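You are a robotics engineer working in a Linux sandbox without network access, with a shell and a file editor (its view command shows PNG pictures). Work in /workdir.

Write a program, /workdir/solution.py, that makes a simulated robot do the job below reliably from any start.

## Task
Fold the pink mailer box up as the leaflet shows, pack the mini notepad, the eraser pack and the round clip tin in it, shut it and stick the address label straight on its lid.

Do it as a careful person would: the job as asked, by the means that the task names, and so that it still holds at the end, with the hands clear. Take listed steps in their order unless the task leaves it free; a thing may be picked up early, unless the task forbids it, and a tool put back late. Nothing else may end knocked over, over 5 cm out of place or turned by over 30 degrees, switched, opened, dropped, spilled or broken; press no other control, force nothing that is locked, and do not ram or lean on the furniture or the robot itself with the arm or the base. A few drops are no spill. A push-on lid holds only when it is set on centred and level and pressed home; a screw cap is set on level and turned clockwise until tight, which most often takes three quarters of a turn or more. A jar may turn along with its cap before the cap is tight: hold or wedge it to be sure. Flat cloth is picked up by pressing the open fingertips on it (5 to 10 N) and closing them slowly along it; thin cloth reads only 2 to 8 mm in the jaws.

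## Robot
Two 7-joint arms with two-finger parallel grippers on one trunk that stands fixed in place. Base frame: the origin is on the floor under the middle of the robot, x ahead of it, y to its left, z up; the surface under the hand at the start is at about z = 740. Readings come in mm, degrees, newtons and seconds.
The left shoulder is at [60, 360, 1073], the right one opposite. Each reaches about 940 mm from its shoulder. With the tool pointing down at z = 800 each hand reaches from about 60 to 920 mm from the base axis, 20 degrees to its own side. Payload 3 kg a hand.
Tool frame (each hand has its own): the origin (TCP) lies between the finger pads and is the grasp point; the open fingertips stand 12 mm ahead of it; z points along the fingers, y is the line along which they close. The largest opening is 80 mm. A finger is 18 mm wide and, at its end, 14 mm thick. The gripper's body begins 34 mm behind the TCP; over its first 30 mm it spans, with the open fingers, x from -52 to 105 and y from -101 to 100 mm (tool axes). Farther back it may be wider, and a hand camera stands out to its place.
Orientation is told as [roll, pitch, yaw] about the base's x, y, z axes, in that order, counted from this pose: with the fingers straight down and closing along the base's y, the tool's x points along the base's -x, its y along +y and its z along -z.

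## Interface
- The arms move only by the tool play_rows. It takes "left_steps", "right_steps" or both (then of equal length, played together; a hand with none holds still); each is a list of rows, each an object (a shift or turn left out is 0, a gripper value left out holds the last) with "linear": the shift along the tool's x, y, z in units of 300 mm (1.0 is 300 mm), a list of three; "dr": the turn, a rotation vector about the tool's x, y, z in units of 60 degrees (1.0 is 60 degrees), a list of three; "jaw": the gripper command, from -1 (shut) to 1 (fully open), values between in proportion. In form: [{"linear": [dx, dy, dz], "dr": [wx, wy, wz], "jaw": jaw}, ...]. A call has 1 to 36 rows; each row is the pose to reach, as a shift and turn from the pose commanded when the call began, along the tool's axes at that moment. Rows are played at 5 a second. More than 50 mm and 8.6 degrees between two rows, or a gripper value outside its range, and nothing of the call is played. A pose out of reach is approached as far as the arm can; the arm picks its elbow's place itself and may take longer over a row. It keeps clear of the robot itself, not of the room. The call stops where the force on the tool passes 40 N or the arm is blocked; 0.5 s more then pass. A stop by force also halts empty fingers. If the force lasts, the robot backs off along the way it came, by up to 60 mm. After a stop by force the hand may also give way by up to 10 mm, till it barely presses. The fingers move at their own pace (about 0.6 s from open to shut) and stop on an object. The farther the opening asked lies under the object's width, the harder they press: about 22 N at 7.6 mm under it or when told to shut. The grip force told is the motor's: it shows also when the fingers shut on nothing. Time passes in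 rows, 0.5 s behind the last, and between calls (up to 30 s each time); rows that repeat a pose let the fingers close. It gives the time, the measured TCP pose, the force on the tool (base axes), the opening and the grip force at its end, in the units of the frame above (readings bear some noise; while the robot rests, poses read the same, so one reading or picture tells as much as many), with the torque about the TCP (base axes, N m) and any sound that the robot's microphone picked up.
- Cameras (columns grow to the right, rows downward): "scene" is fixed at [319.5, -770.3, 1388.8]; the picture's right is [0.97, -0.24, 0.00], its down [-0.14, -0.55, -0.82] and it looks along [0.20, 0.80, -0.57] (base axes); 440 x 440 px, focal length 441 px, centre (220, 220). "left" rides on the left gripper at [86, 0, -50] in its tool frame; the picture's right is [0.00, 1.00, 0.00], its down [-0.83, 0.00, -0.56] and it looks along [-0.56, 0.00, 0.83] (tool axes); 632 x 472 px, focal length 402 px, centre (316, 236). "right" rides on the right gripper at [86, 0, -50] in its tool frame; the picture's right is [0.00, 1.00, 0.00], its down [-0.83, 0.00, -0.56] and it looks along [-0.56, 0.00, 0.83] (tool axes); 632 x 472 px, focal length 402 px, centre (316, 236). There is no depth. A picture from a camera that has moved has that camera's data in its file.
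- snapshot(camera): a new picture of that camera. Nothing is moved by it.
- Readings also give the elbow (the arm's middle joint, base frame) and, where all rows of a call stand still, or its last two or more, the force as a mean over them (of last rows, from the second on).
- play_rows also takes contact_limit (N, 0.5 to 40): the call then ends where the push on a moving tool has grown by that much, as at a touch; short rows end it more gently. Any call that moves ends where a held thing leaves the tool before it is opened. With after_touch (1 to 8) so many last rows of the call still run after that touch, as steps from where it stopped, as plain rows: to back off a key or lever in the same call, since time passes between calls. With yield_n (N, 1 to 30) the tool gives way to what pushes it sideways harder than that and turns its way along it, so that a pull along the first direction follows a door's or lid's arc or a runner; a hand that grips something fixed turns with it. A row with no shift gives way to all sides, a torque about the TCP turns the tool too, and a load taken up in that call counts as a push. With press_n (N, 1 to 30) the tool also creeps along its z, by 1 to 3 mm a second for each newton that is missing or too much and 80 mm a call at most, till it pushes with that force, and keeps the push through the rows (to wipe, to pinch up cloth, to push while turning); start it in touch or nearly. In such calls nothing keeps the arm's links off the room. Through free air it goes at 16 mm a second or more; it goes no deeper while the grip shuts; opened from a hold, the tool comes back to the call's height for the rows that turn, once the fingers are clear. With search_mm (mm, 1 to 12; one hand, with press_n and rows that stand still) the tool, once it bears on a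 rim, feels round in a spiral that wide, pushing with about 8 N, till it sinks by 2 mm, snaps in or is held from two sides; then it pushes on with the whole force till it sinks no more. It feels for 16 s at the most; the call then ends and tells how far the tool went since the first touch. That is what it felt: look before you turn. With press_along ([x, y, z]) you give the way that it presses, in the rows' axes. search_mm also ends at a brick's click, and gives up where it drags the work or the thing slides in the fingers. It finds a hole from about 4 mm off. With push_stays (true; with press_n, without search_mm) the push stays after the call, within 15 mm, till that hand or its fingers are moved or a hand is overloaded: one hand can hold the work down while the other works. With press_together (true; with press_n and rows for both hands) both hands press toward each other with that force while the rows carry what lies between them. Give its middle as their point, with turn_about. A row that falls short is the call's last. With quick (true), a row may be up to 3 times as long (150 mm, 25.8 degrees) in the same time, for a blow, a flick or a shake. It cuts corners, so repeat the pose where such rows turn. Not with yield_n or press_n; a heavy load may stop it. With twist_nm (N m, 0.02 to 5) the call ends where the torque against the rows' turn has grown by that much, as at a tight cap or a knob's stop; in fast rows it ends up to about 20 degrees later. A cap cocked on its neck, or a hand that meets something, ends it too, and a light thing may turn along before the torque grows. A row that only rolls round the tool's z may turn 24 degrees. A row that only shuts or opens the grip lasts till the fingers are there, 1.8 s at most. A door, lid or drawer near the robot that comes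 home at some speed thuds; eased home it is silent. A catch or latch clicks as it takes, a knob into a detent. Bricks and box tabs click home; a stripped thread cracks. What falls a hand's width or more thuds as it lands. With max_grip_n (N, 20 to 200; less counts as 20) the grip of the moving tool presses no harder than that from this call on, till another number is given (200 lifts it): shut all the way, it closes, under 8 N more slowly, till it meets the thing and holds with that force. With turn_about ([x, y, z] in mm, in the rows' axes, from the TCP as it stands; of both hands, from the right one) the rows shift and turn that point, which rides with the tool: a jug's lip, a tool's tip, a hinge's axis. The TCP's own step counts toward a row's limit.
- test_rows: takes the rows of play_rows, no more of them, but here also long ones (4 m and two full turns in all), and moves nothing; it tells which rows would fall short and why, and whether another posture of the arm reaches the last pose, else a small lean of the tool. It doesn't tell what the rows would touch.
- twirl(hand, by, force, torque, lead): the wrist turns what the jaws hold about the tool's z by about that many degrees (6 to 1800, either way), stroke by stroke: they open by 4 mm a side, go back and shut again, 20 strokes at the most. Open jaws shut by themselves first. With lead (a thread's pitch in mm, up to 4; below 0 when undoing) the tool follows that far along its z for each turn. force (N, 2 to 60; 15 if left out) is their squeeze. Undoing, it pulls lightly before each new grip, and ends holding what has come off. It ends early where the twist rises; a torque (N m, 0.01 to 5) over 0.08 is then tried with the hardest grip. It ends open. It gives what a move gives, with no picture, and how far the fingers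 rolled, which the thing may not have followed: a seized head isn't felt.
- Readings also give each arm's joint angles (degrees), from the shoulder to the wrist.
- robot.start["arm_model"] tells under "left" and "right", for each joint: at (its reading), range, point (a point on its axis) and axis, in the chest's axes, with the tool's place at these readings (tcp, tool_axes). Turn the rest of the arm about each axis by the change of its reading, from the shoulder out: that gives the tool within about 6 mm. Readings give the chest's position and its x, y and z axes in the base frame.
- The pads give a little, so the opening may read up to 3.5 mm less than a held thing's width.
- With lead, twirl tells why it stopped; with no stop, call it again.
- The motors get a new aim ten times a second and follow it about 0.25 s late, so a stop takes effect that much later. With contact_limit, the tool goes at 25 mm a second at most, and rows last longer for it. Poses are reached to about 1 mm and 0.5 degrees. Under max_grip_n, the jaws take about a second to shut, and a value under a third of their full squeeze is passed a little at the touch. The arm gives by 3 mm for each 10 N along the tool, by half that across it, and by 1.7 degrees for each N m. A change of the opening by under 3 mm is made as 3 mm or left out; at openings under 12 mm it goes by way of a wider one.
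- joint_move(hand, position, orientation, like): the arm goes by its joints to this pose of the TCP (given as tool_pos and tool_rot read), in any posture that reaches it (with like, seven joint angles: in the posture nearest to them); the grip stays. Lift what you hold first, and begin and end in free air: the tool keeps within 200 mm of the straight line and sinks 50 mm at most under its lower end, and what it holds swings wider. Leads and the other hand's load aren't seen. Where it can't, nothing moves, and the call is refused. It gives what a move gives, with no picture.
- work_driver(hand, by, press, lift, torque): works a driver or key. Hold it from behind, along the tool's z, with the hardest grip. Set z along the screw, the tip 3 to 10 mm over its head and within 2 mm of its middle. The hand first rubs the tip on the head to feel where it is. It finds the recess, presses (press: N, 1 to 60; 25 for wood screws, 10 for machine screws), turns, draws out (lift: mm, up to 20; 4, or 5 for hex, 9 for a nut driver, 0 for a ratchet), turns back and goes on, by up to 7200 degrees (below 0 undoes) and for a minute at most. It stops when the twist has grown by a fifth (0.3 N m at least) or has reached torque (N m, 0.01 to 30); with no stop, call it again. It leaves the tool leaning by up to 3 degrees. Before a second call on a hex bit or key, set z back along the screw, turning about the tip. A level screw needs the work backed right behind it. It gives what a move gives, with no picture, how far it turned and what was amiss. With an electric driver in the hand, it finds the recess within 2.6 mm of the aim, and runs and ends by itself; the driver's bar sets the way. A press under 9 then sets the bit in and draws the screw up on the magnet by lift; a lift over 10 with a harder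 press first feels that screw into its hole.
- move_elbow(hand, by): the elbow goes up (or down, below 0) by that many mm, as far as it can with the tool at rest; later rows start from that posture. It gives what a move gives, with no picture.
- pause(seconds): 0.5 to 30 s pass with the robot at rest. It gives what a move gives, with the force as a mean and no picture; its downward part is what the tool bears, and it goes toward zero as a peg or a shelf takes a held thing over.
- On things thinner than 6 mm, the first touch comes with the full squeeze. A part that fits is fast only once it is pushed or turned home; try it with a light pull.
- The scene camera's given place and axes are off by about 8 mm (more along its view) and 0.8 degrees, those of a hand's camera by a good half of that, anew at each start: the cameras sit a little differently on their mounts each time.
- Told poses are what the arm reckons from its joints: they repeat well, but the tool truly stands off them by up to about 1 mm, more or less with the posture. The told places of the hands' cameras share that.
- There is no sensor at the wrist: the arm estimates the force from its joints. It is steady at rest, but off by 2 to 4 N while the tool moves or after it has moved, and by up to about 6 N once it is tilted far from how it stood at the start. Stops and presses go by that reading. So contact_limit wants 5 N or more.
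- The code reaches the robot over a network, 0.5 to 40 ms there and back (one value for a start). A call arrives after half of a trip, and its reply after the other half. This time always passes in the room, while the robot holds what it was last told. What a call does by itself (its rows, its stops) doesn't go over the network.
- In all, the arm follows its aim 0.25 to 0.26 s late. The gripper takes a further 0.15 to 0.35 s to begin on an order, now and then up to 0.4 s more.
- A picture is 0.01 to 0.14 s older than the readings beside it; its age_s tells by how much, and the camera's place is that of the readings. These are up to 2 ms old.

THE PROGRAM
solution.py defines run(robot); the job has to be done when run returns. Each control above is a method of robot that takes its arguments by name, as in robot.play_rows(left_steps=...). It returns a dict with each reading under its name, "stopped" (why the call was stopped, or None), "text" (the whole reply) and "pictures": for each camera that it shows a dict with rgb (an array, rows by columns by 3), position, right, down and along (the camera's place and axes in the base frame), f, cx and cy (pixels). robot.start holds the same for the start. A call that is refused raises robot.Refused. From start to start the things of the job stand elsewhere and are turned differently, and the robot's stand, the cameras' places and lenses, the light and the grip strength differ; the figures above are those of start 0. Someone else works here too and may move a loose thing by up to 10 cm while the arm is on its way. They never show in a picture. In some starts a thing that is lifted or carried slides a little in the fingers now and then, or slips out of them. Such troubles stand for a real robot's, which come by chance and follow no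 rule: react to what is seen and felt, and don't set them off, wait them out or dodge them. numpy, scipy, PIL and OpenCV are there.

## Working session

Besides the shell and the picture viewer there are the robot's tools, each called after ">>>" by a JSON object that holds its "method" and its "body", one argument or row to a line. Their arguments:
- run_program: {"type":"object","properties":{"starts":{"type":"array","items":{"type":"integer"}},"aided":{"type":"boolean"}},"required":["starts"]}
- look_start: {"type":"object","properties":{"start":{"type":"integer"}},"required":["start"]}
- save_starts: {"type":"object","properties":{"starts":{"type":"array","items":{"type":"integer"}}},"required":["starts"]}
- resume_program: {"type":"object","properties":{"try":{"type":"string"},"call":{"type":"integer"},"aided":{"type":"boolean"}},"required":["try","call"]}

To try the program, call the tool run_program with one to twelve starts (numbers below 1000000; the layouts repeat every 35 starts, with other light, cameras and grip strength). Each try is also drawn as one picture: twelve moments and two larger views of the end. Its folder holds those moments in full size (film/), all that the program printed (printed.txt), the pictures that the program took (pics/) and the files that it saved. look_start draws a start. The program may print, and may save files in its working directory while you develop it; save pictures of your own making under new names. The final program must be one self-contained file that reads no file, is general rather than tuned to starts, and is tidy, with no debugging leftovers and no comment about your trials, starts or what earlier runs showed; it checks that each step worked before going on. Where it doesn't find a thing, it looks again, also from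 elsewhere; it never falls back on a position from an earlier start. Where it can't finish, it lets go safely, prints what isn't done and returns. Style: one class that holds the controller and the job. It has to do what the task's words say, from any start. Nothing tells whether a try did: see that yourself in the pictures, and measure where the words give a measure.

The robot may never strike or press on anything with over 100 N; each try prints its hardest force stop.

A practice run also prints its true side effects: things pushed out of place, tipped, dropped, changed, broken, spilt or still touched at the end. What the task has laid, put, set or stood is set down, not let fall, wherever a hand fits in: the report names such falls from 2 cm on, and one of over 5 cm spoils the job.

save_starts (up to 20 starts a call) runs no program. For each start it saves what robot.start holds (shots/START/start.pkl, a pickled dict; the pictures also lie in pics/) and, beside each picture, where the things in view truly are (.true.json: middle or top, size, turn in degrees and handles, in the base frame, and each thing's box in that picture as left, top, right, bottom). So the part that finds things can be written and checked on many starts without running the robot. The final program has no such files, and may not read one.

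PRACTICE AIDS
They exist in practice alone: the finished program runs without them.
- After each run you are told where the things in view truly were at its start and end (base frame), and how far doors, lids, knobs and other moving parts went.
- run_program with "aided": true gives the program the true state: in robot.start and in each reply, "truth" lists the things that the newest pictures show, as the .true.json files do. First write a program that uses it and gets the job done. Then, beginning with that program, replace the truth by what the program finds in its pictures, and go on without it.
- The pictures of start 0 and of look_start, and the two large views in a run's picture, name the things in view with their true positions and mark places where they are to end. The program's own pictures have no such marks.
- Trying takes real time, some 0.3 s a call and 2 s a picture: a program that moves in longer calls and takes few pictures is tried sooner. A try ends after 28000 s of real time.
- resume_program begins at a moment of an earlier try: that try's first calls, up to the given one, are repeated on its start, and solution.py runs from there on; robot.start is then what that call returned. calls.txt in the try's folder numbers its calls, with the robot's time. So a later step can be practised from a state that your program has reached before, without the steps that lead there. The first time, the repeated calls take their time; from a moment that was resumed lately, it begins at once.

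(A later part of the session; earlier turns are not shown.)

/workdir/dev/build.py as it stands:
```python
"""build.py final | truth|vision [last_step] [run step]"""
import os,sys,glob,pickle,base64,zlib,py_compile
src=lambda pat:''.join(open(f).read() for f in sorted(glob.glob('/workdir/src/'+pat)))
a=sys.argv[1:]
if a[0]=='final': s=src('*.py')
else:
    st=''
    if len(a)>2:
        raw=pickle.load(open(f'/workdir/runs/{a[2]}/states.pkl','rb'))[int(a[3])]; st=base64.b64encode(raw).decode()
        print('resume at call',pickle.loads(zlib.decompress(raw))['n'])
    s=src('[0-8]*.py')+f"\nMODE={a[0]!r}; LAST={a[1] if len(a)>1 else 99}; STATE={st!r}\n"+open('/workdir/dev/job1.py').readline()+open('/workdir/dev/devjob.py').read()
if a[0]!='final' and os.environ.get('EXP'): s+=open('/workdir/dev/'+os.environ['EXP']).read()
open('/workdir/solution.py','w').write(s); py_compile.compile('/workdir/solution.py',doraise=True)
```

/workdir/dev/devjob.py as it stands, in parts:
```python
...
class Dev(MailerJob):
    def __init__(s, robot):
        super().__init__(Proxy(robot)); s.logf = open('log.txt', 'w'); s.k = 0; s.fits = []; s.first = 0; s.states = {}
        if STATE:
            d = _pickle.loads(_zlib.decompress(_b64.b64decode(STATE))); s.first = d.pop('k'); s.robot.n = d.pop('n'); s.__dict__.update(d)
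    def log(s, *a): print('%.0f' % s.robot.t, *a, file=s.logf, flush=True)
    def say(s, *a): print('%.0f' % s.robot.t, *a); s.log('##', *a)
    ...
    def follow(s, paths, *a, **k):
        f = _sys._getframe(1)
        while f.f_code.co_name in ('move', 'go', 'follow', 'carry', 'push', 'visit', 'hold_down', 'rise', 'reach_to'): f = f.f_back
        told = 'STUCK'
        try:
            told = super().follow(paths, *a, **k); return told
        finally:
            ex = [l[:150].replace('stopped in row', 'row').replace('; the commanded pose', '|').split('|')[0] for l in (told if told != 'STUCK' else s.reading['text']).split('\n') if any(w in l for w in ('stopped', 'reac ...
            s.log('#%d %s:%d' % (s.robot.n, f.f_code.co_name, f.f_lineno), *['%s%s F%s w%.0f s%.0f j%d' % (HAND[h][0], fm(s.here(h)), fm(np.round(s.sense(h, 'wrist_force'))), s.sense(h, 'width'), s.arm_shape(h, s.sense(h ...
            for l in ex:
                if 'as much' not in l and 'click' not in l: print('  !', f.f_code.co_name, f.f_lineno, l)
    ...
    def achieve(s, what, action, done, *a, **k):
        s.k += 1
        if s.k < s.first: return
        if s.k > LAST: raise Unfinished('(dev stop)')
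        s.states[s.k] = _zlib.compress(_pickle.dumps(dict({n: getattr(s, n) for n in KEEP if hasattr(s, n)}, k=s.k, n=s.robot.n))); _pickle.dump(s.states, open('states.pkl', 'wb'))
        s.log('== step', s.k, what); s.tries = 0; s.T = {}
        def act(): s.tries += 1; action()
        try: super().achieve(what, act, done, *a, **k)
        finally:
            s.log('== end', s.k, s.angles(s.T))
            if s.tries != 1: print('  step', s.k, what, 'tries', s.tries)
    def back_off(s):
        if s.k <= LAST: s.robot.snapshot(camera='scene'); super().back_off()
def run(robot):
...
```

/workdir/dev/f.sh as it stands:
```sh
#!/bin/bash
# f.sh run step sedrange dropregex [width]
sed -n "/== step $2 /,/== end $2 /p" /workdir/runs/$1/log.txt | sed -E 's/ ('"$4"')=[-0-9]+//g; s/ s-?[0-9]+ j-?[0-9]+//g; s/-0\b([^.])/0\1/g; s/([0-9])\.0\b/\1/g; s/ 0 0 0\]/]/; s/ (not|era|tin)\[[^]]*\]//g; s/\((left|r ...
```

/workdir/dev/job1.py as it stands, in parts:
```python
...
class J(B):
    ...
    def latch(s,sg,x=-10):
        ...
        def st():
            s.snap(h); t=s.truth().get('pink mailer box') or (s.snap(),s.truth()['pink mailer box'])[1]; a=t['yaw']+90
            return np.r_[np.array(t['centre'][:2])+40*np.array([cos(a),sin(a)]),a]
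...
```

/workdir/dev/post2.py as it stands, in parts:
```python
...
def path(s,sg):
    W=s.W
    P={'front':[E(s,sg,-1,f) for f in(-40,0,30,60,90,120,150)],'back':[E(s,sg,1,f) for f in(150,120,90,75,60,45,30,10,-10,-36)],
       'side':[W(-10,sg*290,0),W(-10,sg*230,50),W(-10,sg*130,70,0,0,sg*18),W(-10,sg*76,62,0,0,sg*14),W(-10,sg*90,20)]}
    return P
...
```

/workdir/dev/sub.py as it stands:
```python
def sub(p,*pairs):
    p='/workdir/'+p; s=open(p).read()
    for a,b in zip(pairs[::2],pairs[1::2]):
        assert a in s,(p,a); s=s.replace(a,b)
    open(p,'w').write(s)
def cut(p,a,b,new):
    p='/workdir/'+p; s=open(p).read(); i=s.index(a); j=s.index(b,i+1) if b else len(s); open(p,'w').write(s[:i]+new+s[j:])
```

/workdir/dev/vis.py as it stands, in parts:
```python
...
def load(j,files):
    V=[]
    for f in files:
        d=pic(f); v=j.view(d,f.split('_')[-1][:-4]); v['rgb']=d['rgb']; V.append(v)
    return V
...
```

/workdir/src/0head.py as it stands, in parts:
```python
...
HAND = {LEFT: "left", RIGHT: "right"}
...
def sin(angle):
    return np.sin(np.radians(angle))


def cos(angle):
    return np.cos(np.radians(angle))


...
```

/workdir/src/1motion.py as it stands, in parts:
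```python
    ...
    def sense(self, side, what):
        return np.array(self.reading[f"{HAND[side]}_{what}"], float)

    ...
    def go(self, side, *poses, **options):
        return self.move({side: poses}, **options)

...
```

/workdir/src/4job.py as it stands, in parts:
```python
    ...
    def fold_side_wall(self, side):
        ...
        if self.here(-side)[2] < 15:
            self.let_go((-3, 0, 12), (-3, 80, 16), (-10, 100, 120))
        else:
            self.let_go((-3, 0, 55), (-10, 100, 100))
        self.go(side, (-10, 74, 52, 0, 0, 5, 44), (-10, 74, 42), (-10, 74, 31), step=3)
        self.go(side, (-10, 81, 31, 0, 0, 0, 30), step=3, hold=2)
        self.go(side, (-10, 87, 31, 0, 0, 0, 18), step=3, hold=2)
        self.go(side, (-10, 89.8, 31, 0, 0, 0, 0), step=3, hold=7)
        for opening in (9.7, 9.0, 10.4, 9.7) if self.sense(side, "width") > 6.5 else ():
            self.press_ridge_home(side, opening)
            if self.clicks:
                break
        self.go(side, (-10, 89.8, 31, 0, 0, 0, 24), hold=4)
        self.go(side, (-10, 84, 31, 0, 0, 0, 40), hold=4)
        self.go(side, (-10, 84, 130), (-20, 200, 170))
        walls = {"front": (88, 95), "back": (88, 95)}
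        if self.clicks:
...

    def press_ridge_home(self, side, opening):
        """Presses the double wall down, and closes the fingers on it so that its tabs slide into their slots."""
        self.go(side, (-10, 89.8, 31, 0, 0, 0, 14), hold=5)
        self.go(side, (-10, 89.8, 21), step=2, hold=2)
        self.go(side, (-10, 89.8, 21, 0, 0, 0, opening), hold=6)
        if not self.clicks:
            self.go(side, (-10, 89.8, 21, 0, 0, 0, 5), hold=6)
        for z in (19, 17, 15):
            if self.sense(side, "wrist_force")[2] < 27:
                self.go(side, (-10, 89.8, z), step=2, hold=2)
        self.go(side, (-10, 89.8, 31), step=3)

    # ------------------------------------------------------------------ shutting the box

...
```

```bash
cd /workdir; dev/f.sh 081_start13 8 '12,42p' 'f|b|l|t|[lr][fb]e|[lr]wg|l(w|r|iw)' 150; echo; dev/f.sh 079_start13 8 '14,40p' 'f|b|l|t|[lr][fb]e|[lr]wg|l(w|r|iw)' 150
```

```text
press_edge:1034 r[-10 292 1.7 0 0 -1.3] F[0 0 0] w62 box[549 1 3]
press_edge:1035 r[-9.6 283 2.4 0 0 -1.3] F[0 -1 0] w62 box[548 0 3] row 10  touch
press_edge:1038 r[-10 283 2 0 0 -1.4] F[1 -5 2] w62 box[548 0 3]
lift_flap:1196 r[-10 263 49 0 0 0.5] F[0 -9 5] w61 rr=14 riw=31 box[548 0 3]
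lift_flap:1196 r[-9.6 229 54 -0.3 0 0.6] F[2 -3 4] w62 rr=10 riw=70 box[548 0 3]
fold_side_wall:1215 r[-10.9 92 73 0 0 18.4] F[-1 -2 3] w62 rw=84 rr=9 riw=81 box[548 0 3]
fold_side_wall:1216 r[-9.8 78 65 0 0 15] F[0 -6 6] w48 rw=89 rr=10 riw=92 box[548 0 3]
let_go:324 l[-21 198 112 -1.9 0 0.5] F[2 -1 -1] w76 rw=90 rr=9 riw=96 box[548 1 3]
fold_side_wall:1221 r[-9.8 73 31] F[0 -1 4] w44 rw=89 rr=9 riw=131 box[549 2 3]
fold_side_wall:1222 r[-9.9 80 31] F[1 2 4] w30 rw=90 rr=11 riw=140 box[549 2 3]
fold_side_wall:1223 r[-9.8 87 31] F[-2 0 1] w18 rw=90 rr=38 riw=128 box[549 0 3]
fold_side_wall:1223 r[-9.8 87 31] F[-2 0 1] w18 rw=90 rr=38 riw=128 box[549 0 3] row 4  held thing left the tool
fold_side_wall:1224 r[-9.8 90 31] F[0 0 1] w8 rw=90 rr=56 riw=123 box[549 3 3]
press_ridge_home:1241 r[-9.8 90 31] F[0 1 1] w14 rw=90 rr=46 riw=125 box[549 0 3]
press_ridge_home:1242 r[-9.4 90 30 0 -0.5 -0.4] F[-4 -2 21] w15 rw=90 rr=53 riw=120 box[549 -1 3]
press_ridge_home:1243 r[-8.8 91 29 0 -0.5 0] F[-5 0 21] w10 rw=90 rr=58 riw=120 box[549 2 3]t1
press_ridge_home:1243 r[-8.8 91 29 0 -0.5 0] F[-5 0 21] w10 rw=90 rr=58 riw=120 box[549 2 3]t1 row 4  held thing left the tool
press_ridge_home:1245 r[-8.7 91 29 0 -0.5 0] F[-4 -1 20] w9 rw=90 rr=59 riw=120 box[549 2 3]t1
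press_ridge_home:1248 r[-8.6 91 29 0 -0.5 0] F[-6 -2 24] w9 rw=90 rr=60 riw=120 box[550 2 3]t1
press_ridge_home:1248 r[-8.4 91 29 0 -0.5 0] F[-7 -2 29] w9 rw=90 rr=60 riw=120 box[550 2 3]t1
press_ridge_home:1249 r[-9.6 90 31] F[0 0 0] w9 rw=90 rr=60 riw=119 box[548 3 3]t1
press_ridge_home:1241 r[-9.6 90 31] F[0 0 0] w14 rw=90 rr=54 riw=119 box[548 0 3]
press_ridge_home:1242 r[-9.2 90 29 0 -0.5 0] F[-2 -2 18] w15 rw=90 rr=61 riw=112 box[549 0 3]
press_ridge_home:1243 r[-9.1 90 28 0 -0.5 0] F[-2 -2 16] w9 rw=90 rr=66 riw=114 box[550 2 3]
press_ridge_home:1245 r[-9 90 28 0.3 -0.5 0] F[-3 -2 17] w9 rw=90 rr=66 riw=114 box[550 2 3]
press_ridge_home:1248 r[-8.9 90 28 0.3 -0.5 0.3] F[-2 -1 21] w9 rw=90 rr=66 riw=114 box[550 2 3]
press_ridge_home:1248 r[-8.9 90 28 0.3 -0.5 0.3] F[-4 -2 25] w9 rw=90 rr=66 riw=114 box[550 2 3]
press_ridge_home:1248 r[-8.8 90 28 0.3 -0.5 0.3] F[-4 -2 30] w9 rw=90 rr=66 riw=114 box[550 2 3]
press_ridge_home:1249 r[-10.3 90 31] F[0 0 0] w9 rw=90 rr=66 riw=114 box[548 2 3]t1
press_ridge_home:1241 r[-10 90 31] F[-1 -1 0] w14 rw=90 rr=59 riw=114 box[548 0 3]
press_ridge_home:1242 r[-9.4 90 28 0 -0.5 0] F[-5 -2 17] w15 rw=90 rr=68 riw=106 box[549 0 3]

press_edge:1031 r[-9.2 282 2.3 0 0 -0.9] F[1 -6 2] w62 box[543 0 2]
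lift_flap:1189 r[-10.5 262 49] F[1 -11 5] w61 rr=14 riw=30 box[543 0 2]
lift_flap:1189 r[-10 230 63 0 -0.3 1.5] F[-4 -9 22] w62 riw=76 box[543 0 2]
fold_side_wall:1201 r[-10.9 92 72 0 -0.3 18] F[-1 -2 2] w62 rw=79 rr=9 riw=87 box[543 0 2]
fold_side_wall:1204 r[-10.6 76 64 0 0 14.8] F[-1 -7 5] w48 rw=86 rr=9 riw=96 box[543 0 2]
let_go:322 l[-22 199 113 -1.5 0 0] F[0 -1 -1] w76 rw=87 rr=9 riw=98 box[542 1 2]
fold_side_wall:1209 r[-10.8 72 32] F[0 0 5] w44 rw=88 rr=9 riw=131 box[543 3 2]
fold_side_wall:1210 r[-10.3 80 31] F[0 -1 3] w29 rw=90 rr=12 riw=140 box[544 2 2]
fold_side_wall:1211 r[-11.4 86 31] F[1 0 0] w19 rw=90 rr=32 riw=132 box[543 1 2]
fold_side_wall:1212 r[-9.4 89 31] F[-1 0 1] w8 rw=90 rr=57 riw=122 box[544 2 2]t1
press_ridge_home:1230 r[-9.4 89 31 0 0 -0.3] F[-1 1 1] w9 rw=90 rr=59 riw=120 box[544 2 2]
press_ridge_home:1232 r[-8.8 89 29] F[-7 -2 20] w9 rw=90 rr=61 riw=119 box[544 2 2]
press_ridge_home:1232 r[-8.4 90 28 0 -0.5 -0.3] F[-10 -3 29] w9 rw=90 rr=68 riw=112 box[545 2 2]
press_ridge_home:1235 r[-9.7 90 30 0 0 -0.3] F[0 0 1] w9 rw=90 rr=69 riw=111 box[543 2 2]t1
press_ridge_home:1230 r[-9.7 90 30 0 0 -0.3] F[0 0 1] w12 rw=90 rr=57 riw=118 box[544 0 2]
press_ridge_home:1232 r[-8.2 89 27 -0.3 -0.4 0] F[-1 0 14] w12 rw=90 rr=81 riw=99 box[546 2 1]t1 heard: click, click
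press_ridge_home:1232 r[-8.1 89 26 0 -0.5 0] F[-4 -1 23] w12 rw=90 rr=84 riw=97 box[546 2 1]t1
press_ridge_home:1232 r[-8 89 26 0 -0.5 0] F[-5 -2 28] w12 rw=90 rr=90 riw=90 box[546 2 1]t1
press_ridge_home:1235 r[-9 90 31] F[0 -1 -1] w12 rw=90 rr=89 riw=90 box[546 2 1]
press_ridge_home:1230 r[-9 90 30] F[0 -1 -1] w12 rw=90 rr=89 riw=90 box[546 2 1]
press_ridge_home:1232 r[-8.7 89 26 0 -0.3 0] F[-3 0 13] w12 rw=90 rr=89 riw=90 box[546 2 1]
press_ridge_home:1232 r[-8.5 89 26 0 -0.4 0] F[-5 -1 21] w12 rw=90 rr=90 riw=90 box[546 2 1]
press_ridge_home:1232 r[-8.3 89 26 0 -0.5 0] F[-7 -1 28] w12 rw=90 rr=90 riw=90 box[546 2 1]
press_ridge_home:1235 r[-8.8 89 30] F[1 -1 -1] w12 rw=90 rr=89 riw=90 box[546 1 1]
fold_side_wall:1218 r[-8.8 89 30] F[1 -1 -1] w24 rw=90 rr=89 riw=90 box[546 1 1]
fold_side_wall:1219 r[-9.6 84 30] F[0 -3 1] w40 rw=90 rr=89 riw=90 box[546 1 1]
fold_side_wall:1220 r[-19.4 200 170] F[0 0 0] w40 rw=90 rr=89 box[546 1 1]
```

```bash
cd /workdir; cat > dev/latch.py <<'EOF'
import re,sys,numpy as np
for run,step in [a.split(':') for a in sys.argv[1:]]:
    L=open(f'runs/{run}/log.txt').read().split(f'== step {step} ')[1].split('== end')[0].split('\n')
    h='r' if step=='8' else 'l'
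    out=[];last=None
    for l in L:
        if not re.search('press_ridge_home|latch',l):
            if out: break
            continue
        m=re.search(h+r'\[(\S+) (\S+) (\S+) .*?\] F\[(\S+) (\S+) (\S+)\] w(\d+)',l)
        g=lambda k:int((re.search(' '+h+k+r'=(-?\d+)',l) or [0,0])[1])
        w,r,i=g('w'),g('r'),g('iw')
        rad=np.radians
        y=93.2+69.1*np.cos(rad(w))+6.8*np.cos(rad(w+r))+69.9*np.cos(rad(w+r+i)); z=1.5+69.1*np.sin(rad(w))+6.8*np.sin(rad(w+r))+69.9*np.sin(rad(w+r+i))
        s='w%s F%.0f %s%d/%d y%+.1f%s'%(m[7],float(m[6]),'' if w==90 else '%d/'%w,r,i,y-86.4,' CLICK' if 'click' in l else '')
        if s!=last: out.append(s)
        last=s
    print(run,step,' | '.join(out))
EOF
python dev/latch.py 081_start13:8 081_start2:8 081_start9:8 081_start5:8 081_start5:11 079_start13:11 079_start0:8 079_start0:11 079_start25:8 079_start25:11
```

```text
081_start13 8 w14 F1 46/125 y-9.0 | w15 F21 53/120 y-7.1 | w10 F21 58/120 y-1.4 | w9 F20 59/120 y-0.2 | w9 F24 60/120 y+0.9 | w9 F29 60/120 y+0.9 | w9 F0 60/119 y-0.3 | w14 F0 54/119 y-7.2 | w15 F18 61/112 y-7.7 | w9 F16 66/114 y+0.6 | w9 F17 66/114 y+0.6 | w9 F21 66/114 y+0.6 | w9 F25 66/114 y+0.6 | w9 F30 66/114 y+0.6 | w9 F-0 66/114 y+0.6 | w14 F-0 59/114 y-7.5 | w15 F17 68/106 y-6.8 | w11 F17 69/108 y-3.2 | w9 F17 72/109 y+1.6 | w9 F20 72/109 y+1.6 | w9 F24 72/109 y+1.6 | w9 F29 72/108 y+0.3 | w9 F-0 72/108 y+0.3 | w14 F-0 63/110 y-7.8 | w15 F16 72/101 y-8.2 | w12 F15 70/105 y-5.7 | w9 F17 67/113 y+0.5 | w9 F21 67/113 y+0.5 | w9 F26 67/113 y+0.5 | w9 F30 68/112 y+0.5 | w9 F-0 68/112 y+0.5
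081_start2 8 w14 F2 46/125 y-9.0 | w14 F20 52/120 y-8.3 | w11 F22 59/118 y-2.7 | w9 F20 72/108 y+0.3 | w9 F26 72/108 y+0.3 | w9 F30 73/107 y+0.3 | w9 F2 73/107 y+0.3 | w14 F2 64/110 y-6.6 | w14 F24 70/109 y-0.8 | w10 F19 69/110 y-0.8 | w9 F20 71/109 y+0.4 | w9 F23 71/109 y+0.4 | w9 F28 71/109 y+0.4 | w9 F-0 71/109 y+0.4 | w14 F-0 64/109 y-7.8 | w14 F15 69/108 y-3.2 | w11 F17 69/108 y-3.2 | w9 F18 68/112 y+0.5 | w9 F23 68/112 y+0.5 | w9 F24 68/112 y+0.5 | w9 F30 69/111 y+0.5 | w9 F-0 70/110 y+0.4 | w14 F0 60/112 y-8.8 | w14 F18 70/108 y-2.0 | w10 F17 69/109 y-2.0 | w9 F18 71/109 y+0.4 | w9 F22 71/109 y+0.4 | w9 F27 71/109 y+0.4 | w9 F32 71/109 y+0.4 | w9 F-1 71/109 y+0.4
081_start9 8 w14 F-1 47/125 y-7.9 | w15 F18 51/121 y-8.2 | w11 F17 55/122 y-2.4 | w9 F18 59/121 y+1.0 | w9 F19 59/120 y-0.2 | w9 F24 59/120 y-0.2 | w9 F28 60/120 y+0.9 | w9 F-1 60/120 y+0.9 | w14 F-1 53/120 y-7.1 | w15 F19 63/110 y-7.8 | w9 F15 68/112 y+0.5 | w9 F17 68/112 y+0.5 | w9 F22 68/112 y+0.5 | w9 F23 68/112 y+0.5 | w9 F29 69/111 y+0.5 | w9 F-4 69/111 y+0.5 | w14 F-2 59/114 y-7.5 | w15 F16 71/102 y-8.1 | w13 F13 71/104 y-5.7 | w9 F16 68/112 y+0.5 | w9 F21 68/112 y+0.5 | w9 F25 68/112 y+0.5 | w9 F30 68/112 y+0.5 | w9 F-2 68/112 y+0.5 | w14 F-2 62/111 y-7.7 | w15 F15 72/102 y-7.0 | w12 F13 70/107 y-3.2 | w9 F16 66/114 y+0.6 | w9 F22 67/113 y+0.5 | w9 F28 68/112 y+0.5 | w9 F-2 68/112 y+0.5
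081_start5 8 w14 F-1 47/124 y-9.1 | w15 F19 55/117 y-8.5 | w11 F19 57/120 y-2.6 | w9 F19 60/120 y+0.9 | w9 F23 60/120 y+0.9 | w9 F28 60/119 y-0.3 | w9 F-0 61/119 y+0.9 | w14 F-1 54/118 y-8.4 | w15 F17 71/102 y-8.1 | w12 F16 70/106 y-4.5 | w9 F18 70/110 y+0.4 | w9 F22 70/110 y+0.4 | w9 F26 75/105 y+0.2 | w9 F28 80/100 y+0.1 CLICK | w9 F-2 80/100 y+0.1
081_start5 11 w15 F-2 44/126 y-10.1 | w16 F18 51/120 y-9.4 | w12 F17 55/122 y-2.4 | w9 F17 59/120 y-0.2 | w9 F20 60/120 y+0.9 | w9 F24 60/119 y-0.3 | w9 F28 61/119 y+0.9 | w9 F-0 61/119 y+0.9 | w14 F-0 54/118 y-8.4 | w15 F16 67/106 y-8.0 | w10 F15 69/109 y-2.0 | w9 F15 70/110 y+0.4 | w9 F20 70/110 y+0.4 | w9 F24 70/110 y+0.4 | w9 F28 72/108 y+0.3 | w9 F0 73/108 y+1.5 | w15 F0 58/114 y-8.7 | w14 F15 71/103 y-6.9 | w13 F15 71/104 y-5.7 | w9 F15 70/110 y+0.4 | w9 F20 70/110 y+0.4 | w9 F24 72/108 y+0.3 | w10 F27 80/100 y+0.1 CLICK | w10 F1 80/100 y+0.1
079_start13 11 w9 F0 59/121 y+1.0 | w9 F16 61/119 y+0.9 | w9 F25 64/116 y+0.7 | w9 F28 74/107 y+1.5 | w9 F-1 74/106 y+0.3 | w12 F-1 59/117 y-3.9 | w12 F16 70/107 y-3.2 | w12 F24 70/107 y-3.2 | w12 F29 70/106 y-4.5 | w12 F0 63/113 y-4.1 | w9 F0 64/116 y+0.7 | w9 F17 64/116 y+0.7 | w9 F25 66/114 y+0.6 | w9 F30 72/108 y+0.3 | w9 F0 73/108 y+1.5 | w9 F0 72/108 y+0.3 | w9 F16 72/108 y+0.3 | w9 F25 72/108 y+0.3 | w9 F31 72/108 y+0.3 | w9 F1 72/108 y+0.3 | w12 F1 64/111 y-5.4 | w12 F18 69/109 y-2.0 | w12 F25 69/108 y-3.2 | w12 F32 70/108 y-2.0 | w12 F0 64/112 y-4.2
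079_start0 8 w10 F-0 53/123 y-3.5 | w9 F17 58/120 y-1.4 | w9 F26 64/115 y-0.5 | w9 F27 81/99 y+0.1 CLICK | w9 F-0 81/99 y+0.1 | w13 F0 80/99 y-1.1 | w13 F11 80/99 y-1.1 | w13 F20 85/95 y+0.0 | w13 F25 89/92 y+1.2 | w13 F1 88/92 y+0.0
079_start0 11 w10 F-2 53/124 y-2.3 | w9 F17 60/120 y+0.9 | w10 F24 80/100 y+0.1 CLICK | w10 F26 80/100 y+0.1 | w9 F-2 81/100 y+1.3 | w13 F-2 80/100 y+0.1 | w13 F13 80/100 y+0.1 | w13 F21 89/92 y+1.2 | w13 F25 90/91 y+1.2 | w13 F-1 89/91 y+0.0
079_start25 8 w9 F-1 59/120 y-0.2 | w9 F15 61/119 y+0.9 | w9 F23 68/112 y+0.5 | w10 F28 81/99 y+0.1 CLICK | w10 F1 81/99 y+0.1 | w12 F0 80/100 y+0.1 | w12 F10 80/100 y+0.1 | w12 F19 85/96 y+1.2 | w12 F25 90/91 y+1.2 | w12 F1 89/91 y+0.0
079_start25 11 w9 F2 58/121 y-0.2 | w9 F21 61/119 y+0.9 | w9 F28 69/111 y+0.5 | w9 F2 70/110 y+0.4 | w11 F2 57/120 y-2.6 | w12 F20 70/106 y-4.5 | w13 F29 70/106 y-4.5 | w11 F1 63/114 y-2.9 | w9 F1 62/117 y-0.4 | w9 F19 62/117 y-0.4 | w9 F25 65/115 y+0.6 | w9 F29 74/106 y+0.3 | w9 F1 74/106 y+0.3 | w9 F14 74/106 y+0.3 | w9 F22 74/106 y+0.3 | w9 F29 74/106 y+0.3 | w9 F1 74/106 y+0.3 | w12 F1 63/113 y-4.1 | w12 F16 70/106 y-4.5 | w13 F26 70/106 y-4.5 | w13 F31 70/105 y-5.7 | w12 F-0 67/110 y-3.1
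```

```bash
cd /workdir; grep -h "press_ridge_home" runs/081_start13/log.txt | sed -n '1,24p' | grep -o " [fb]=[0-9]*" | tr -d '\n'; echo; python - <<'EOF'
import sys; sys.path.insert(0,'dev')
from sub import *
sub('dev/devjob.py',"F%s w%.0f s%.0f j%d'","F%s w%.1f g%.0f s%.0f j%d'","s.sense(h, 'width'), s.arm_shape","s.sense(h, 'width'), s.sense(h, 'grasp_force'), s.arm_shape")
sub('dev/latch.py',r"w(\d+)',l)",r"w([\d.]+)(?: g(\d+))?',l)","'w%s F%.0f","'w%s g%s F%.0f","%(m[7],","%(m[7],m[8],")
cut('src/4job.py','    def press_ridge_home','    # ------------------------------------------------------------------ shutting','''    def press_ridge_home(self, side, opening):
        """Guides the double wall between the fingers, without clamping it, and presses its tabs into their slots."""
        self.go(side, (-10, 89.8, 31, 0, 0, 0, 14), hold=5)
        self.go(side, (-10, 89.8, 31, 0, 0, 0, opening), hold=6)
        for z in (21, 18, 16, 14.5):
            if self.sense(side, "wrist_force")[2] < 27:
                self.go(side, (-10, 89.8, z), step=2, hold=2)
        self.go(side, (-10, 89.8, 31), step=3)

''')
sub('src/4job.py','(9.7, 9.0, 10.4, 9.7)','(9.6, 9.0, 10.2, 8.4)')
EOF
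cat dev/sub.py; python dev/build.py vision 8 081_start13 8
```

```text
 f=88 b=87 f=88 b=87 f=88 b=87 f=88 b=87 f=88 b=87 f=88 b=87 f=88 b=87 f=88 b=87 f=88 b=87 f=88 b=87 f=88 b=87 f=88 b=87 f=88 b=87 f=88 b=87 f=88 b=87 f=88 b=87 f=88 b=87 f=88 b=87 f=88 b=87 f=87 b=87 f=87 b=87 f=87 b=87 f=87 b=87 f=87 b=87
def sub(p,*pairs):
    p='/workdir/'+p; s=open(p).read()
    for a,b in zip(pairs[::2],pairs[1::2]):
        assert a in s,(p,a); s=s.replace(a,b)
    open(p,'w').write(s)
def cut(p,a,b,new):
    p='/workdir/'+p; s=open(p).read(); i=s.index(a); j=s.index(b,i+1) if b else len(s); open(p,'w').write(s[:i]+new+s[j:])
resume at call 178
```

```bash
cd /workdir; python - <<'EOF'
import sys; sys.path.insert(0,'dev')
from sub import *
sub('dev/build.py',"""    st=''
    if len(a)>2:
        raw=pickle.load(open(f'/workdir/runs/{a[2]}/states.pkl','rb'))[int(a[3])]; st=base64.b64encode(raw).decode()
        print('resume at call',pickle.loads(zlib.decompress(raw))['n'])""","""    st=[]
    for r,k in zip(a[2::2],a[3::2]):
        raw=pickle.load(open(f'/workdir/runs/{r}/states.pkl','rb'))[int(k)]; st.append(base64.b64encode(raw).decode())
        print('resume',r,'at call',pickle.loads(zlib.decompress(raw))['n'])""")
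sub('dev/devjob.py',"d = _pickle.loads(_zlib.decompress(_b64.b64decode(STATE))); ","d = min([_pickle.loads(_zlib.decompress(_b64.b64decode(x))) for x in STATE], key=lambda d: sum(np.linalg.norm(d['aim'][h][:3] - s.aim[h][:3]) for h in HAND)); ",
 "if s.k > LAST: raise","if s.k > s.last: raise","if s.k <= LAST:","if s.k <= s.last:","    def log(s,","    @property\n    def last(s): return LAST if LAST > 0 else s.first - LAST\n    def log(s,")
EOF
sed -n '/def __init__/,/^$/p' src/0head.py; python dev/build.py vision 0 081_start13 8 081_start2 8 081_start9 8
```

```text
    def __init__(self, robot):
        self.robot = robot
        self.reading = robot.start
        self.arm_model = robot.start["arm_model"]
        self.aim = {}
        self.holder = None
        self.clicks = 0
        self.box = np.zeros(3)
        self.folds = dict.fromkeys(list(PANELS)[1:], 0.0)
        self.camera_error = {name: np.zeros(6) for name in HAND.values()}
        self.wood = {}
        self.views = []
        self.things = {}
        self.label = None
        self.edges = None
        self.clutter = None
        self.stage = None
        self.awkward = {}
        for side in HAND:
            self.aim[side] = self.measured(side, 0)

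resume 081_start13 at call 178
resume 081_start2 at call 237
resume 081_start9 at call 199
```

>>> {"method": "resume_program", "body": {
  "try": "081_start13",
  "call": 178,
  "aided": true
}}

```text
start 13: the program ran to its end; ended at 471 s after 39 calls; force stops 0; side effects: none; picture: runs/082_start13/film.png
truly, at the start (base frame, mm): pink mailer box middle [487.0, -73.0, 741.0], turned -109.0 degrees; mini notepad middle [689.0, 95.0, 748.0], turned -141.0 degrees; pink mailer box inside top [491.0, -74.0, 743.0], turned -109.0 degrees; eraser pack middle [711.0, 227.0, 748.0], turned 167.0 degrees; round clip tin middle [424.0, 213.0, 748.0], turned -21.0 degrees; address label middle [444.0, -475.0, 815.0], turned -110.0 degrees; pink mailer box left inner wall middle [552.0, 120.0, 741.0], turned to 0.0 degrees (shut 90.0, open 0.0); pink mailer box left wall top middle [540.0, 84.0, 741.0], turned to 0.0 degrees (shut 90.0, open 0.0); pink mailer box right inner wall middle [421.0, -265.0, 741.0], turned to 0.0 degrees (shut 90.0, open 0.0); pink mailer box right back ear middle [535.0, -211.0, 741.0], turned to 0.0 degrees (shut 90.0, open 0.0); pink mailer box right wall top middle [433.0, -230.0, 741.0], turned to 0.0 degrees (shut 90.0, open 0.0); pink mailer box right outer wall middle [446.0, -194.0, 741.0], turned to -0.0 degrees (shut 90.0, open 0.0); pink mailer box left outer wall middle [528.0, 48.0, 741.0], turned to -0.0 degrees (shut 90.0, open 0.0); label feeder middle [485.0, -490.0, 777.0], turned -110.0 degrees; pink mailer box right lid wing middle [623.0, -233.0, 741.0], turned to 0.0 degrees (shut 90.0, open 0.0); pink mailer box left front ear middle [439.0, 65.0, 741.0], turned to -0.0 degrees (shut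 90.0, open 0.0)
truly, at the end (base frame, mm): pink mailer box middle [548.0, 2.0, 741.0], turned -87.0 degrees; mini notepad middle [809.0, 250.0, 748.0], turned -141.0 degrees; pink mailer box inside top [552.0, 3.0, 743.0], turned -87.0 degrees; eraser pack middle [711.0, 227.0, 748.0], turned 167.0 degrees; round clip tin middle [424.0, 213.0, 748.0], turned -21.0 degrees; address label middle [444.0, -475.0, 815.0], turned -110.0 degrees; pink mailer box left lid wing middle [597.0, 113.0, 865.0], turned to 0.1 degrees (shut 90.0, open 0.0); pink mailer box right lid wing middle [609.0, -102.0, 865.0], turned to 0.2 degrees (shut 90.0, open 0.0); pink mailer box tuck flap middle [597.0, 5.0, 951.0], turned to 1.0 degrees (shut 90.0, open 0.0); pink mailer box right wall top middle [553.0, -88.0, 811.0], turned to 81.1 degrees (shut 90.0, open 0.0); pink mailer box lid middle [603.0, 5.0, 865.0], turned to 5.7 degrees (shut 90.0, open 0.0); pink mailer box left front ear middle [476.0, 112.0, 774.0], turned to -17.6 degrees (shut 90.0, open 0.0); pink mailer box right outer wall middle [553.0, -91.0, 776.0], turned to 89.6 degrees (shut 90.0, open 0.0); pink mailer box right front ear middle [521.0, -90.0, 775.0], turned to 89.5 degrees (shut 90.0, open 0.0); pink mailer box right inner wall middle [553.0, -84.0, 778.0], turned to 98.2 degrees (shut 90.0, open 0.0); pink mailer box right back ear middle [585.0, -86.0, 776.0], turned to 89.5 degrees (shut 90.0, open 0.0)
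truly, parts that move: pink mailer box left inner wall turns from 90 (shut) to 0 (open) degrees: 0 at the start, -0.2 to 0.6 on the way, 0.2 at the end; pink mailer box left wall top turns from 90 (shut) to 0 (open) degrees: 0 at the start, -0.5 to 0.8 on the way, 0.4 at the end; pink mailer box right inner wall turns from 90 (shut) to 0 (open) degrees: 0 at the start, 0 to 140.7 on the way, 98.2 at the end; pink mailer box right back ear turns from 90 (shut) to 0 (open) degrees: 0 at the start, -43.5 to 152.3 on the way, 89.5 at the end; pink mailer box right wall top turns from 90 (shut) to 0 (open) degrees: 0 at the start, 0 to 82.3 on the way, 81.1 at the end; pink mailer box right outer wall turns from 90 (shut) to 0 (open) degrees: -0 at the start, -0 to 90.4 on the way, 89.6 at the end; pink mailer box left outer wall turns from 90 (shut) to 0 (open) degrees: -0 at the start, -0.1 to 0.3 on the way, 0.1 at the end; pink mailer box right lid wing turns from 90 (shut) to 0 (open) degrees: 0 at the start, 0 to 0.3 on the way, 0.2 at the end
  ! press_ridge_home 1246 row 6 (right hand): the held thing left the tool
Not done: (dev stop)
end t=465 step 9
```

```bash
cd /workdir; python dev/latch.py 082_start13:8
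```

```text
082_start13 8 w14.3 g2 F1 47/125 y-7.9 | w10.4 g7 F0 54/123 y-2.4 | w9.8 g5 F21 59/119 y-1.5 | w10.2 g6 F23 75/105 y+0.2 | w10.2 g6 F27 82/98 y+0.1 CLICK | w10.4 g7 F31 82/98 y+0.1 | w9.5 g4 F0 82/98 y+0.1
```

>>> {"method": "resume_program", "body": {
  "try": "081_start9",
  "call": 199,
  "aided": true
}}

```text
start 9: the program ran to its end; ended at 508 s after 46 calls; force stops 0; side effects: none; picture: runs/083_start9/film.png
truly, at the start (base frame, mm): pink mailer box middle [622.0, -51.0, 741.0], turned -27.0 degrees; mini notepad middle [458.0, 173.0, 748.0], turned 57.0 degrees; pink mailer box inside top [623.0, -47.0, 743.0], turned -27.0 degrees; eraser pack middle [820.0, 278.0, 748.0], turned 12.0 degrees; round clip tin middle [523.0, 284.0, 748.0], turned 108.0 degrees; address label middle [662.0, -371.0, 815.0], turned -127.0 degrees; pink mailer box left front ear middle [478.0, -79.0, 741.0], turned to -0.0 degrees (shut 90.0, open 0.0); pink mailer box front wall middle [581.0, -132.0, 741.0], turned to 0.0 degrees (shut 90.0, open 0.0); pink mailer box left outer wall middle [508.0, 7.0, 741.0], turned to -0.0 degrees (shut 90.0, open 0.0); pink mailer box left lid wing middle [607.0, 159.0, 741.0], turned to 0.0 degrees (shut 90.0, open 0.0); pink mailer box left wall top middle [474.0, 24.0, 741.0], turned to 0.0 degrees (shut 90.0, open 0.0); pink mailer box left back ear middle [560.0, 81.0, 741.0], turned to 0.0 degrees (shut 90.0, open 0.0); pink mailer box left inner wall middle [441.0, 41.0, 741.0], turned to 0.0 degrees (shut 90.0, open 0.0); pink mailer box right front ear middle [684.0, -183.0, 741.0], turned to -0.0 degrees (shut 90.0, open 0.0); pink mailer box back wall middle [663.0, 30.0,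 741.0], turned to -0.0 degrees (shut 90.0, open 0.0); pink mailer box right outer wall middle [736.0, -109.0, 741.0], turned to -0.0 degrees (shut 90.0, open 0.0)
truly, at the end (base frame, mm): pink mailer box middle [617.0, 13.0, 741.0], turned -97.0 degrees; mini notepad middle [458.0, 173.0, 748.0], turned 57.0 degrees; pink mailer box inside top [621.0, 12.0, 743.0], turned -97.0 degrees; eraser pack middle [820.0, 278.0, 748.0], turned 12.0 degrees; round clip tin middle [523.0, 284.0, 748.0], turned 108.0 degrees; address label middle [662.0, -371.0, 815.0], turned -127.0 degrees; pink mailer box left lid wing middle [689.0, 112.0, 865.0], turned to 0.0 degrees (shut 90.0, open 0.0); pink mailer box right lid wing middle [663.0, -101.0, 865.0], turned to 0.2 degrees (shut 90.0, open 0.0); pink mailer box tuck flap middle [678.0, 5.0, 951.0], turned to 1.0 degrees (shut 90.0, open 0.0); pink mailer box right wall top middle [606.0, -77.0, 811.0], turned to 79.8 degrees (shut 90.0, open 0.0); pink mailer box lid middle [676.0, 5.0, 865.0], turned to 0.8 degrees (shut 90.0, open 0.0); pink mailer box left front ear middle [566.0, 134.0, 774.0], turned to -17.7 degrees (shut 90.0, open 0.0); pink mailer box right outer wall middle [605.0, -80.0, 776.0], turned to 89.7 degrees (shut 90.0, open 0.0); pink mailer box right front ear middle [573.0, -73.0, 775.0], turned to 89.5 degrees (shut 90.0, open 0.0); pink mailer box right inner wall middle [606.0, -73.0, 778.0], turned to 99.5 degrees (shut 90.0, open 0.0); pink mailer box right back ear middle [638.0, -81.0, 775.0], turned to 89.5 degrees (shut 90.0, open 0.0)
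truly, parts that move: pink mailer box left front ear turns from 90 (shut) to 0 (open) degrees: -0 at the start, -42.7 to 0.1 on the way, -17.7 at the end; pink mailer box front wall turns from 90 (shut) to 0 (open) degrees: 0 at the start, 0 to 152.3 on the way, 88 at the end; pink mailer box left outer wall turns from 90 (shut) to 0 (open) degrees: -0 at the start, -0.5 to 0.3 on the way, 0.1 at the end; pink mailer box left lid wing turns from 90 (shut) to 0 (open) degrees: 0 at the start, 0 to 0 on the way, 0 at the end; pink mailer box left wall top turns from 90 (shut) to 0 (open) degrees: 0 at the start, -0.6 to 0.5 on the way, 0.1 at the end; pink mailer box left back ear turns from 90 (shut) to 0 (open) degrees: 0 at the start, -48.7 to 0.7 on the way, -20.4 at the end; pink mailer box left inner wall turns from 90 (shut) to 0 (open) degrees: 0 at the start, -0.2 to 0.7 on the way, 0.1 at the end; pink mailer box right front ear turns from 90 (shut) to 0 (open) degrees: -0 at the start, -39.9 to 157.4 on the way, 89.5 at the end
  ! fold_side_wall 1222 row 4 (right hand): the held thing left the tool
  ! press_ridge_home 1242 row 5 (right hand): the held thing left the tool
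Not done: (dev stop)
end t=504 step 9
```

```bash
cd /workdir; python dev/latch.py 083_start9:8; grep -h "fold_side_wall:122[34]" runs/08[23]*/log.txt | cut -c1-120
```

```text
083_start9 8 w14.0 g1 F0 49/124 y-6.9 | w10.6 g4 F1 55/122 y-2.4 | w10.4 g4 F19 60/118 y-1.5 | w10.9 g5 F23 69/109 y-2.0 | w10.9 g6 F27 70/109 y-0.8 | w9.8 g1 F-1 63/116 y-0.5 | w14.0 g1 F-1 58/115 y-7.5 | w9.2 g4 F-1 60/119 y-0.3 | w9.2 g4 F15 66/114 y+0.6 | w9.5 g5 F20 80/100 y+0.1 CLICK | w9.5 g6 F22 80/100 y+0.1 | w9.5 g6 F27 81/99 y+0.1 | w9.5 g5 F-2 81/99 y+0.1
442 #201 fold_side_wall:1223 r[-9.1 88 31 0 -0 0] F[-1.0 -0 4.0] w19.0 g10 s70 j-72 f=88 b=88 rbe=90 rfe=90 rw=90 rr=32 
444 #202 fold_side_wall:1224 r[-8.6 90 31 0 -0 0] F[-1.0 -0 1.0] w8.5 g32 s70 j-72 f=88 b=88 rbe=90 rfe=90 rw=90 rr=57 r
472 #223 fold_side_wall:1223 r[-10.0 87 32 -0 -0 -0] F[0 2.0 4.0] w19.6 g9 s62 j-67 f=88 b=87 rbe=90 rfe=90 rw=90 rr=31 
474 #224 fold_side_wall:1224 r[-10.7 90 31 -0 -0 -0] F[-0 1.0 0] w8.7 g31 s62 j-67 f=88 b=87 rbe=90 rfe=90 rw=90 rr=57 r
```

```bash
cd /workdir; sed -n '/== step 8 /,/== end 8/p' runs/081_start13/log.txt | grep -v "press_ridge_home\|hold_down\|hold_for" | sed -n '24,44p' | sed -E 's/ (l|t|l[fb]e|[lr]wg|l(w|r|iw))=[-0-9]+//g; s/ s-?[0-9]+ j-?[0-9]+//g; s/-0\b([^.])/0\1/g; s/([0-9])\.0\b/\1/g' | cut -d' ' -f3- | cut -c1-200; echo; sed -n '/== step 8 /,/== end 8/p' runs/081_start24/log.txt | sed -n '12,18p' | sed -E 's/ (l|t|l[fb]e|[lr]wg|l(w|r|iw))=[-0-9]+//g; s/ s-?[0-9]+ j-?[0-9]+//g; s/-0\b([^.])/0\1/g; s/([0-9])\.0\b/\1/g' | cut -d' ' -f3- | cut -c1-200
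```

```text
fold_side_wall:1224 r[-9.8 90 31 0 0 0] F[0 0 1] w8 f=88 b=87 rbe=90 rfe=90 rw=90 rr=56 riw=123 box[549 3 3]
fold_side_wall:1229 r[-10.3 90 31 0 0 0] F[1 -1 -1] w24 f=86 b=86 rbe=89 rfe=89 rw=89 rr=56 riw=105 box[547 -4 3]
fold_side_wall:1230 r[-10 85 31 0 0 0] F[1 -2 1] w40 f=86 b=86 rbe=89 rfe=89 rw=88 rr=51 riw=97 box[548 -3 3]
fold_side_wall:1231 r[-20 201 170 0 0 0] F[0 -1 0] w40 rw=52 rr=40 riw=75 box[547 12 4]
measure:1422 l[-25 184 275 -60 -5.1 8.7] F[-1 0 -1] w80 r[-25 185 275 -60 -5 8.8] F[-1 0 0] w80 rfe=88 rw=52 rr=40 riw=75 box[547 12 4]
0.90 [547 12.7 3.9] rw=50 rr=25 riw=91 f=86 b=85 | true rfe=88 rw=52 rr=40 riw=75 box[547 12 4] | err [0 0.7 0]
fold_side_wall:1214 r[-9.3 128 100 0 0 28] F[0 -1 1] w62 rbe=87 rfe=88 rw=52 rr=40 riw=75 box[547 12 4]
fold_side_wall:1215 r[-9.9 70 77 0 0 28] F[2 -4 0] w62 rbe=89 rfe=93 rw=89 rr=41 riw=75 box[547 12 4]
fold_side_wall:1216 r[-9.4 76 64 0 0 15.1] F[0 -3 6] w48 rbe=89 rfe=94 rw=86 rr=41 riw=75 box[547 12 4]
let_go:324 l[-23 199 113 0 0 0] F[2 -2 -1] w76 f=86 b=85 rbe=87 rfe=93 rw=74 rr=39 riw=78 box[546 25 4]
fold_side_wall:1221 r[-6.9 71 58 -0.4 -0.5 2.5] F[-1 -2 8] w44 f=92 b=85 rbe=89 rfe=121 rw=87 rr=28 riw=89 box[548 17 4] row 11 (right hand): the force on the tool passed its limit at 42 N (the readin
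back_off:1453 l[-23 199 114 0 0.3 0] F[1 -1 -1] w80 f=92 b=85 rbe=89 rfe=120 rw=87 rr=29 riw=89 box[548 18 4]
back_off:1454 l[-23 199 275 0 0 0] F[0 -1 0] w80 f=92 b=85 rbe=89 rfe=120 rw=87 rr=29 riw=89 box[548 18 4]
back_off:1453 r[-7.1 71 57 -0.4 -0.5 2.2] F[0 -1 1] w64 f=90 b=84 rbe=88 rfe=107 rw=79 rr=36 riw=83 box[548 18 4]
back_off:1454 r[-7.7 70 274 -0.4 -0.6 2.1] F[0 0 0] w64 rbe=87 rfe=94 rw=52 rr=36 riw=76 box[548 31 4]
measure:1422 l[-25 185 274 -60 -5 9.1] F[0 -1 0] w80 r[-24 184 276 -60 -4.7 9] F[0 0 0] w80 rfe=94 rw=52 rr=36 riw=76 box[548 31 4]
0.80 [548 32 3.9] | true rfe=94 rw=52 rr=36 riw=76 box[548 31 4] | err [-0.4 0.9 0]
set_swivel:349 r[-25 185 275 -60 -5.4 9] F[0 -1 0] w80 rbe=87 rfe=94 rw=52 rr=36 riw=76 box[548 31 4]
set_swivel:375 r[-25 185 275 -60 -5.3 9.1] F[-1 0 0] w80 rbe=87 rfe=94 rw=52 rr=36 riw=76 box[548 31 4]
fold_side_wall:1214 r[-11.1 127 103 0 0 28] F[0 -1 1] w62 rbe=87 rfe=94 rw=52 rr=36 riw=76 box[548 31 4]
fold_side_wall:1215 r[-11.3 71 78 0 0 28] F[-1 -3 0] w62 rbe=89 rfe=94 rw=89 rr=40 riw=75 box[548 30 4]

press_edge:1034 r[-9.9 291 2.2 0 0 -1.2] F[0 1 -1] w62 f=88 b=70 box[588 -41 13]
press_edge:1035 r[-9.7 284 3.1 0 0 -1.2] F[1 -2 -2] w61 f=88 b=70 box[588 -41 13] row 9 (right hand): the force on the tool changed by as much as was asked
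press_edge:1038 r[-9.7 284 2.5 0 0 -1.4] F[1 -6 -2] w60 f=88 b=70 box[588 -41 13]
lift_flap:1196 r[-10.4 263 49 0 0 0.6] F[0 -7 2] w60 f=88 b=70 rr=14 riw=32 box[588 -41 13]
lift_flap:1196 r[-10.6 229 54 0 0 0.6] F[-1 -2 -1] w61 f=88 b=70 rr=11 riw=70 box[588 -41 13]
fold_side_wall:1215 r[-10.3 93 72 0 0 18] F[1 0 0] w62 rbe=87 rfe=89 rw=84 rr=9 riw=83 box[588 -41 13]
fold_side_wall:1216 r[-10.2 78 64 -0.3 0 15] F[0 -5 4] w48 f=88 rbe=89 rfe=89 rw=88 rr=10 riw=94 box[588 -41 13]
```

```bash
cd /workdir; dev/f.sh 081_start24 7 '1,30p' '[lr]wg|l(w|r|iw|fe|be)' 220; dev/f.sh 081_start24 8 '2,8p;19,21p' '[lr]wg|l(w|r|iw|fe|be)' 200
```

```text
step 7 fold the right back ear
set_swivel:349 r[-25 185 274 -60 -5.1 9.1] F[-1 1 -2] w80 f=75 b=83 l=4 rfe=89 box[581 -39 12]
set_swivel:375 r[-25 185 275 -60 -5.1 9.1] F[0 1 -2] w80 f=75 b=83 l=4 rfe=89 box[581 -39 12]
fold_ear:1157 r[60 225 151 -110 5.2 19.9] F[0 1 -2] w80 f=75 b=83 l=4 box[581 -39 12]
fold_ear:1158 r[140 150 91 -127 21 28] F[0 1 -3] w80 f=75 b=83 rbe=-19 box[582 -40 12] row 7  force on the tool passed its limit at 40 N (the readings are from after the stop)
back_off:1453 l[-12.3 95 3.3] F[-2 2 2] w80 f=75 b=83 rbe=-19 box[582 -40 12]
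back_off:1454 l[-12.6 96 274 0 -0.4 0] F[-2 -1 1] w80 b=83 l=4 rbe=-19 rfe=89 box[581 -40 12]
back_off:1453 r[140 150 91 -127 21 28] F[-1 0 -3] w80 b=83 l=4 rbe=-19 rfe=89 box[581 -40 12]
back_off:1454 r[138 149 225 -127 21 28] F[0 1 -3] w80 b=83 l=4 rbe=-19 box[581 -40 12] right hand out of reach, approached as far as the arm can: row 4 (row 4: the arm is stretched; short by 13 mm and 0 degrees)
measure:1422 l[-25 184 276 -60 -4.7 8.9] F[-3 0 -1] w80 r[-25 185 276 -60 -5 8.8] F[1 0 -3] w80 l=4 rbe=-19 rfe=89 box[581 -40 12]
0.89 [582 -40 11.9] | true l=4 rbe=-19 rfe=89 box[581 -40 12] | err [1.2 0.4 0]
set_swivel:352 r[1 369 230 11.9 0 0] F[0 2 -2] w80 l=4 box[581 -40 12]
set_swivel:375 r[-24 184 276 -60 -5 9.3] F[0 0 -2] w80 l=4 rbe=-19 rfe=89 box[581 -40 12]
hold_for:1124 l[-11.6 101 129 0.3 0 0] F[-1 2 0] w76 f=75 b=83 l=4 box[581 -40 12]
hold_for:1125 l[-11.8 100 14.5] F[-2 1 0] w76 f=75 b=83 l=4 rfe=89 box[581 -40 12]
hold_for:1125 l[-11 101 3.9] F[-1 0 0] w76 f=75 b=83 l=4 rfe=89 box[581 -40 12]
hold_for:1125 l[-10.7 100 3 0 -0.3 0] F[-6 6 26] w76 f=75 b=83 l=4 rfe=89 box[582 -40 12]
fold_ear:1157 r[60 225 151 -110 4.9 19.8] F[0 1 -1] w80 f=75 b=83 l=4 box[582 -40 12]
fold_ear:1158 r[138 153 87 -126 22 29] F[0 0 -2] w80 f=75 b=83 rbe=-19 box[582 -40 12] right hand out of reach, approached as far as the arm can: row 6 (row 6: the arm is stretched; short by 3 mm and 0 degrees)
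fold_ear:1159 r[8.8 122 43 6.5 -19.8 4.1] F[-8 -1 6] w80 rbe=104 rfe=89 box[585 -39 13]
fold_ear:1160 r[46 110 41 -6.1 -28 2] F[-4 2 -2] w80 rbe=143 rfe=89 box[589 -40 13]
fold_ear:1161 r[28 201 109 -12.2 -23 20] F[0 2 -1] w80 f=75 b=70 box[589 -40 13]
measure:1422 r[-25 185 274 -60 -4.8 9.1] F[-1 1 -2] w80 f=75 b=70 l=3 rfe=89 box[588 -40 13]
0.86 [589 -37 13.3] b=69 rbe=67 | true f=75 b=70 l=3 rfe=89 box[588 -40 13] | err [1.1 2.8 0.3]
end 7 f=75 b=70 l=3 rfe=89 box[588 -40 13]
set_swivel:352 r[-14.8 369 230 13.3 0 0] F[-1 1 -2] w80 f=75 b=70 l=3 rfe=89 box[588 -40 13]
set_swivel:375 r[-24 185 275 -60 -5.2 8.7] F[0 0 -2] w80 f=75 b=70 l=3 rfe=89 box[588 -40 13]
straighten_walls:1166 r[121 49 227 -0.3 9.7 15] F[2 4 11] w0 f=75 b=58 l=14 t=28 box[588 -41 13]
straighten_walls:1167 r[45 51 204 0.7 10.6 15.4] F[1 2 1] w0 f=75 b=70 l=10 t=75 box[588 -41 13]
straighten_walls:1168 r[-99 72 49 0 0 14.7] F[-2 1 0] w0 f=75 b=70 rfe=89 box[588 -41 13]
straighten_walls:1170 r[-67 69 49 0 0 15] F[-5 -1 -3] w0 f=92 b=70 rbe=65 rfe=89 box[588 -41 13]
straighten_walls:1171 r[-80 200 120 0 -0.3 15.1] F[0 1 -3] w0 f=88 b=70 rfe=89 box[588 -41 13]
let_go:324 l[-24 198 111 -1.3 0 0] F[-1 0 0] w76 f=88 b=70 rbe=89 rfe=89 rw=88 rr=9 riw=98 box[587 -39 13]
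fold_side_wall:1221 r[-9.3 73 33] F[-2 2 6] w44 f=88 b=70 rbe=90 rfe=90 rw=90 rr=18 riw=121 box[587 -38 13]
fold_side_wall:1222 r[-9.2 81 32 0 0 0.5] F[-2 2 5] w37 f=88 b=71 rbe=89 rfe=90 rw=90 rr=27 riw=117 box[588 -42 13]
```

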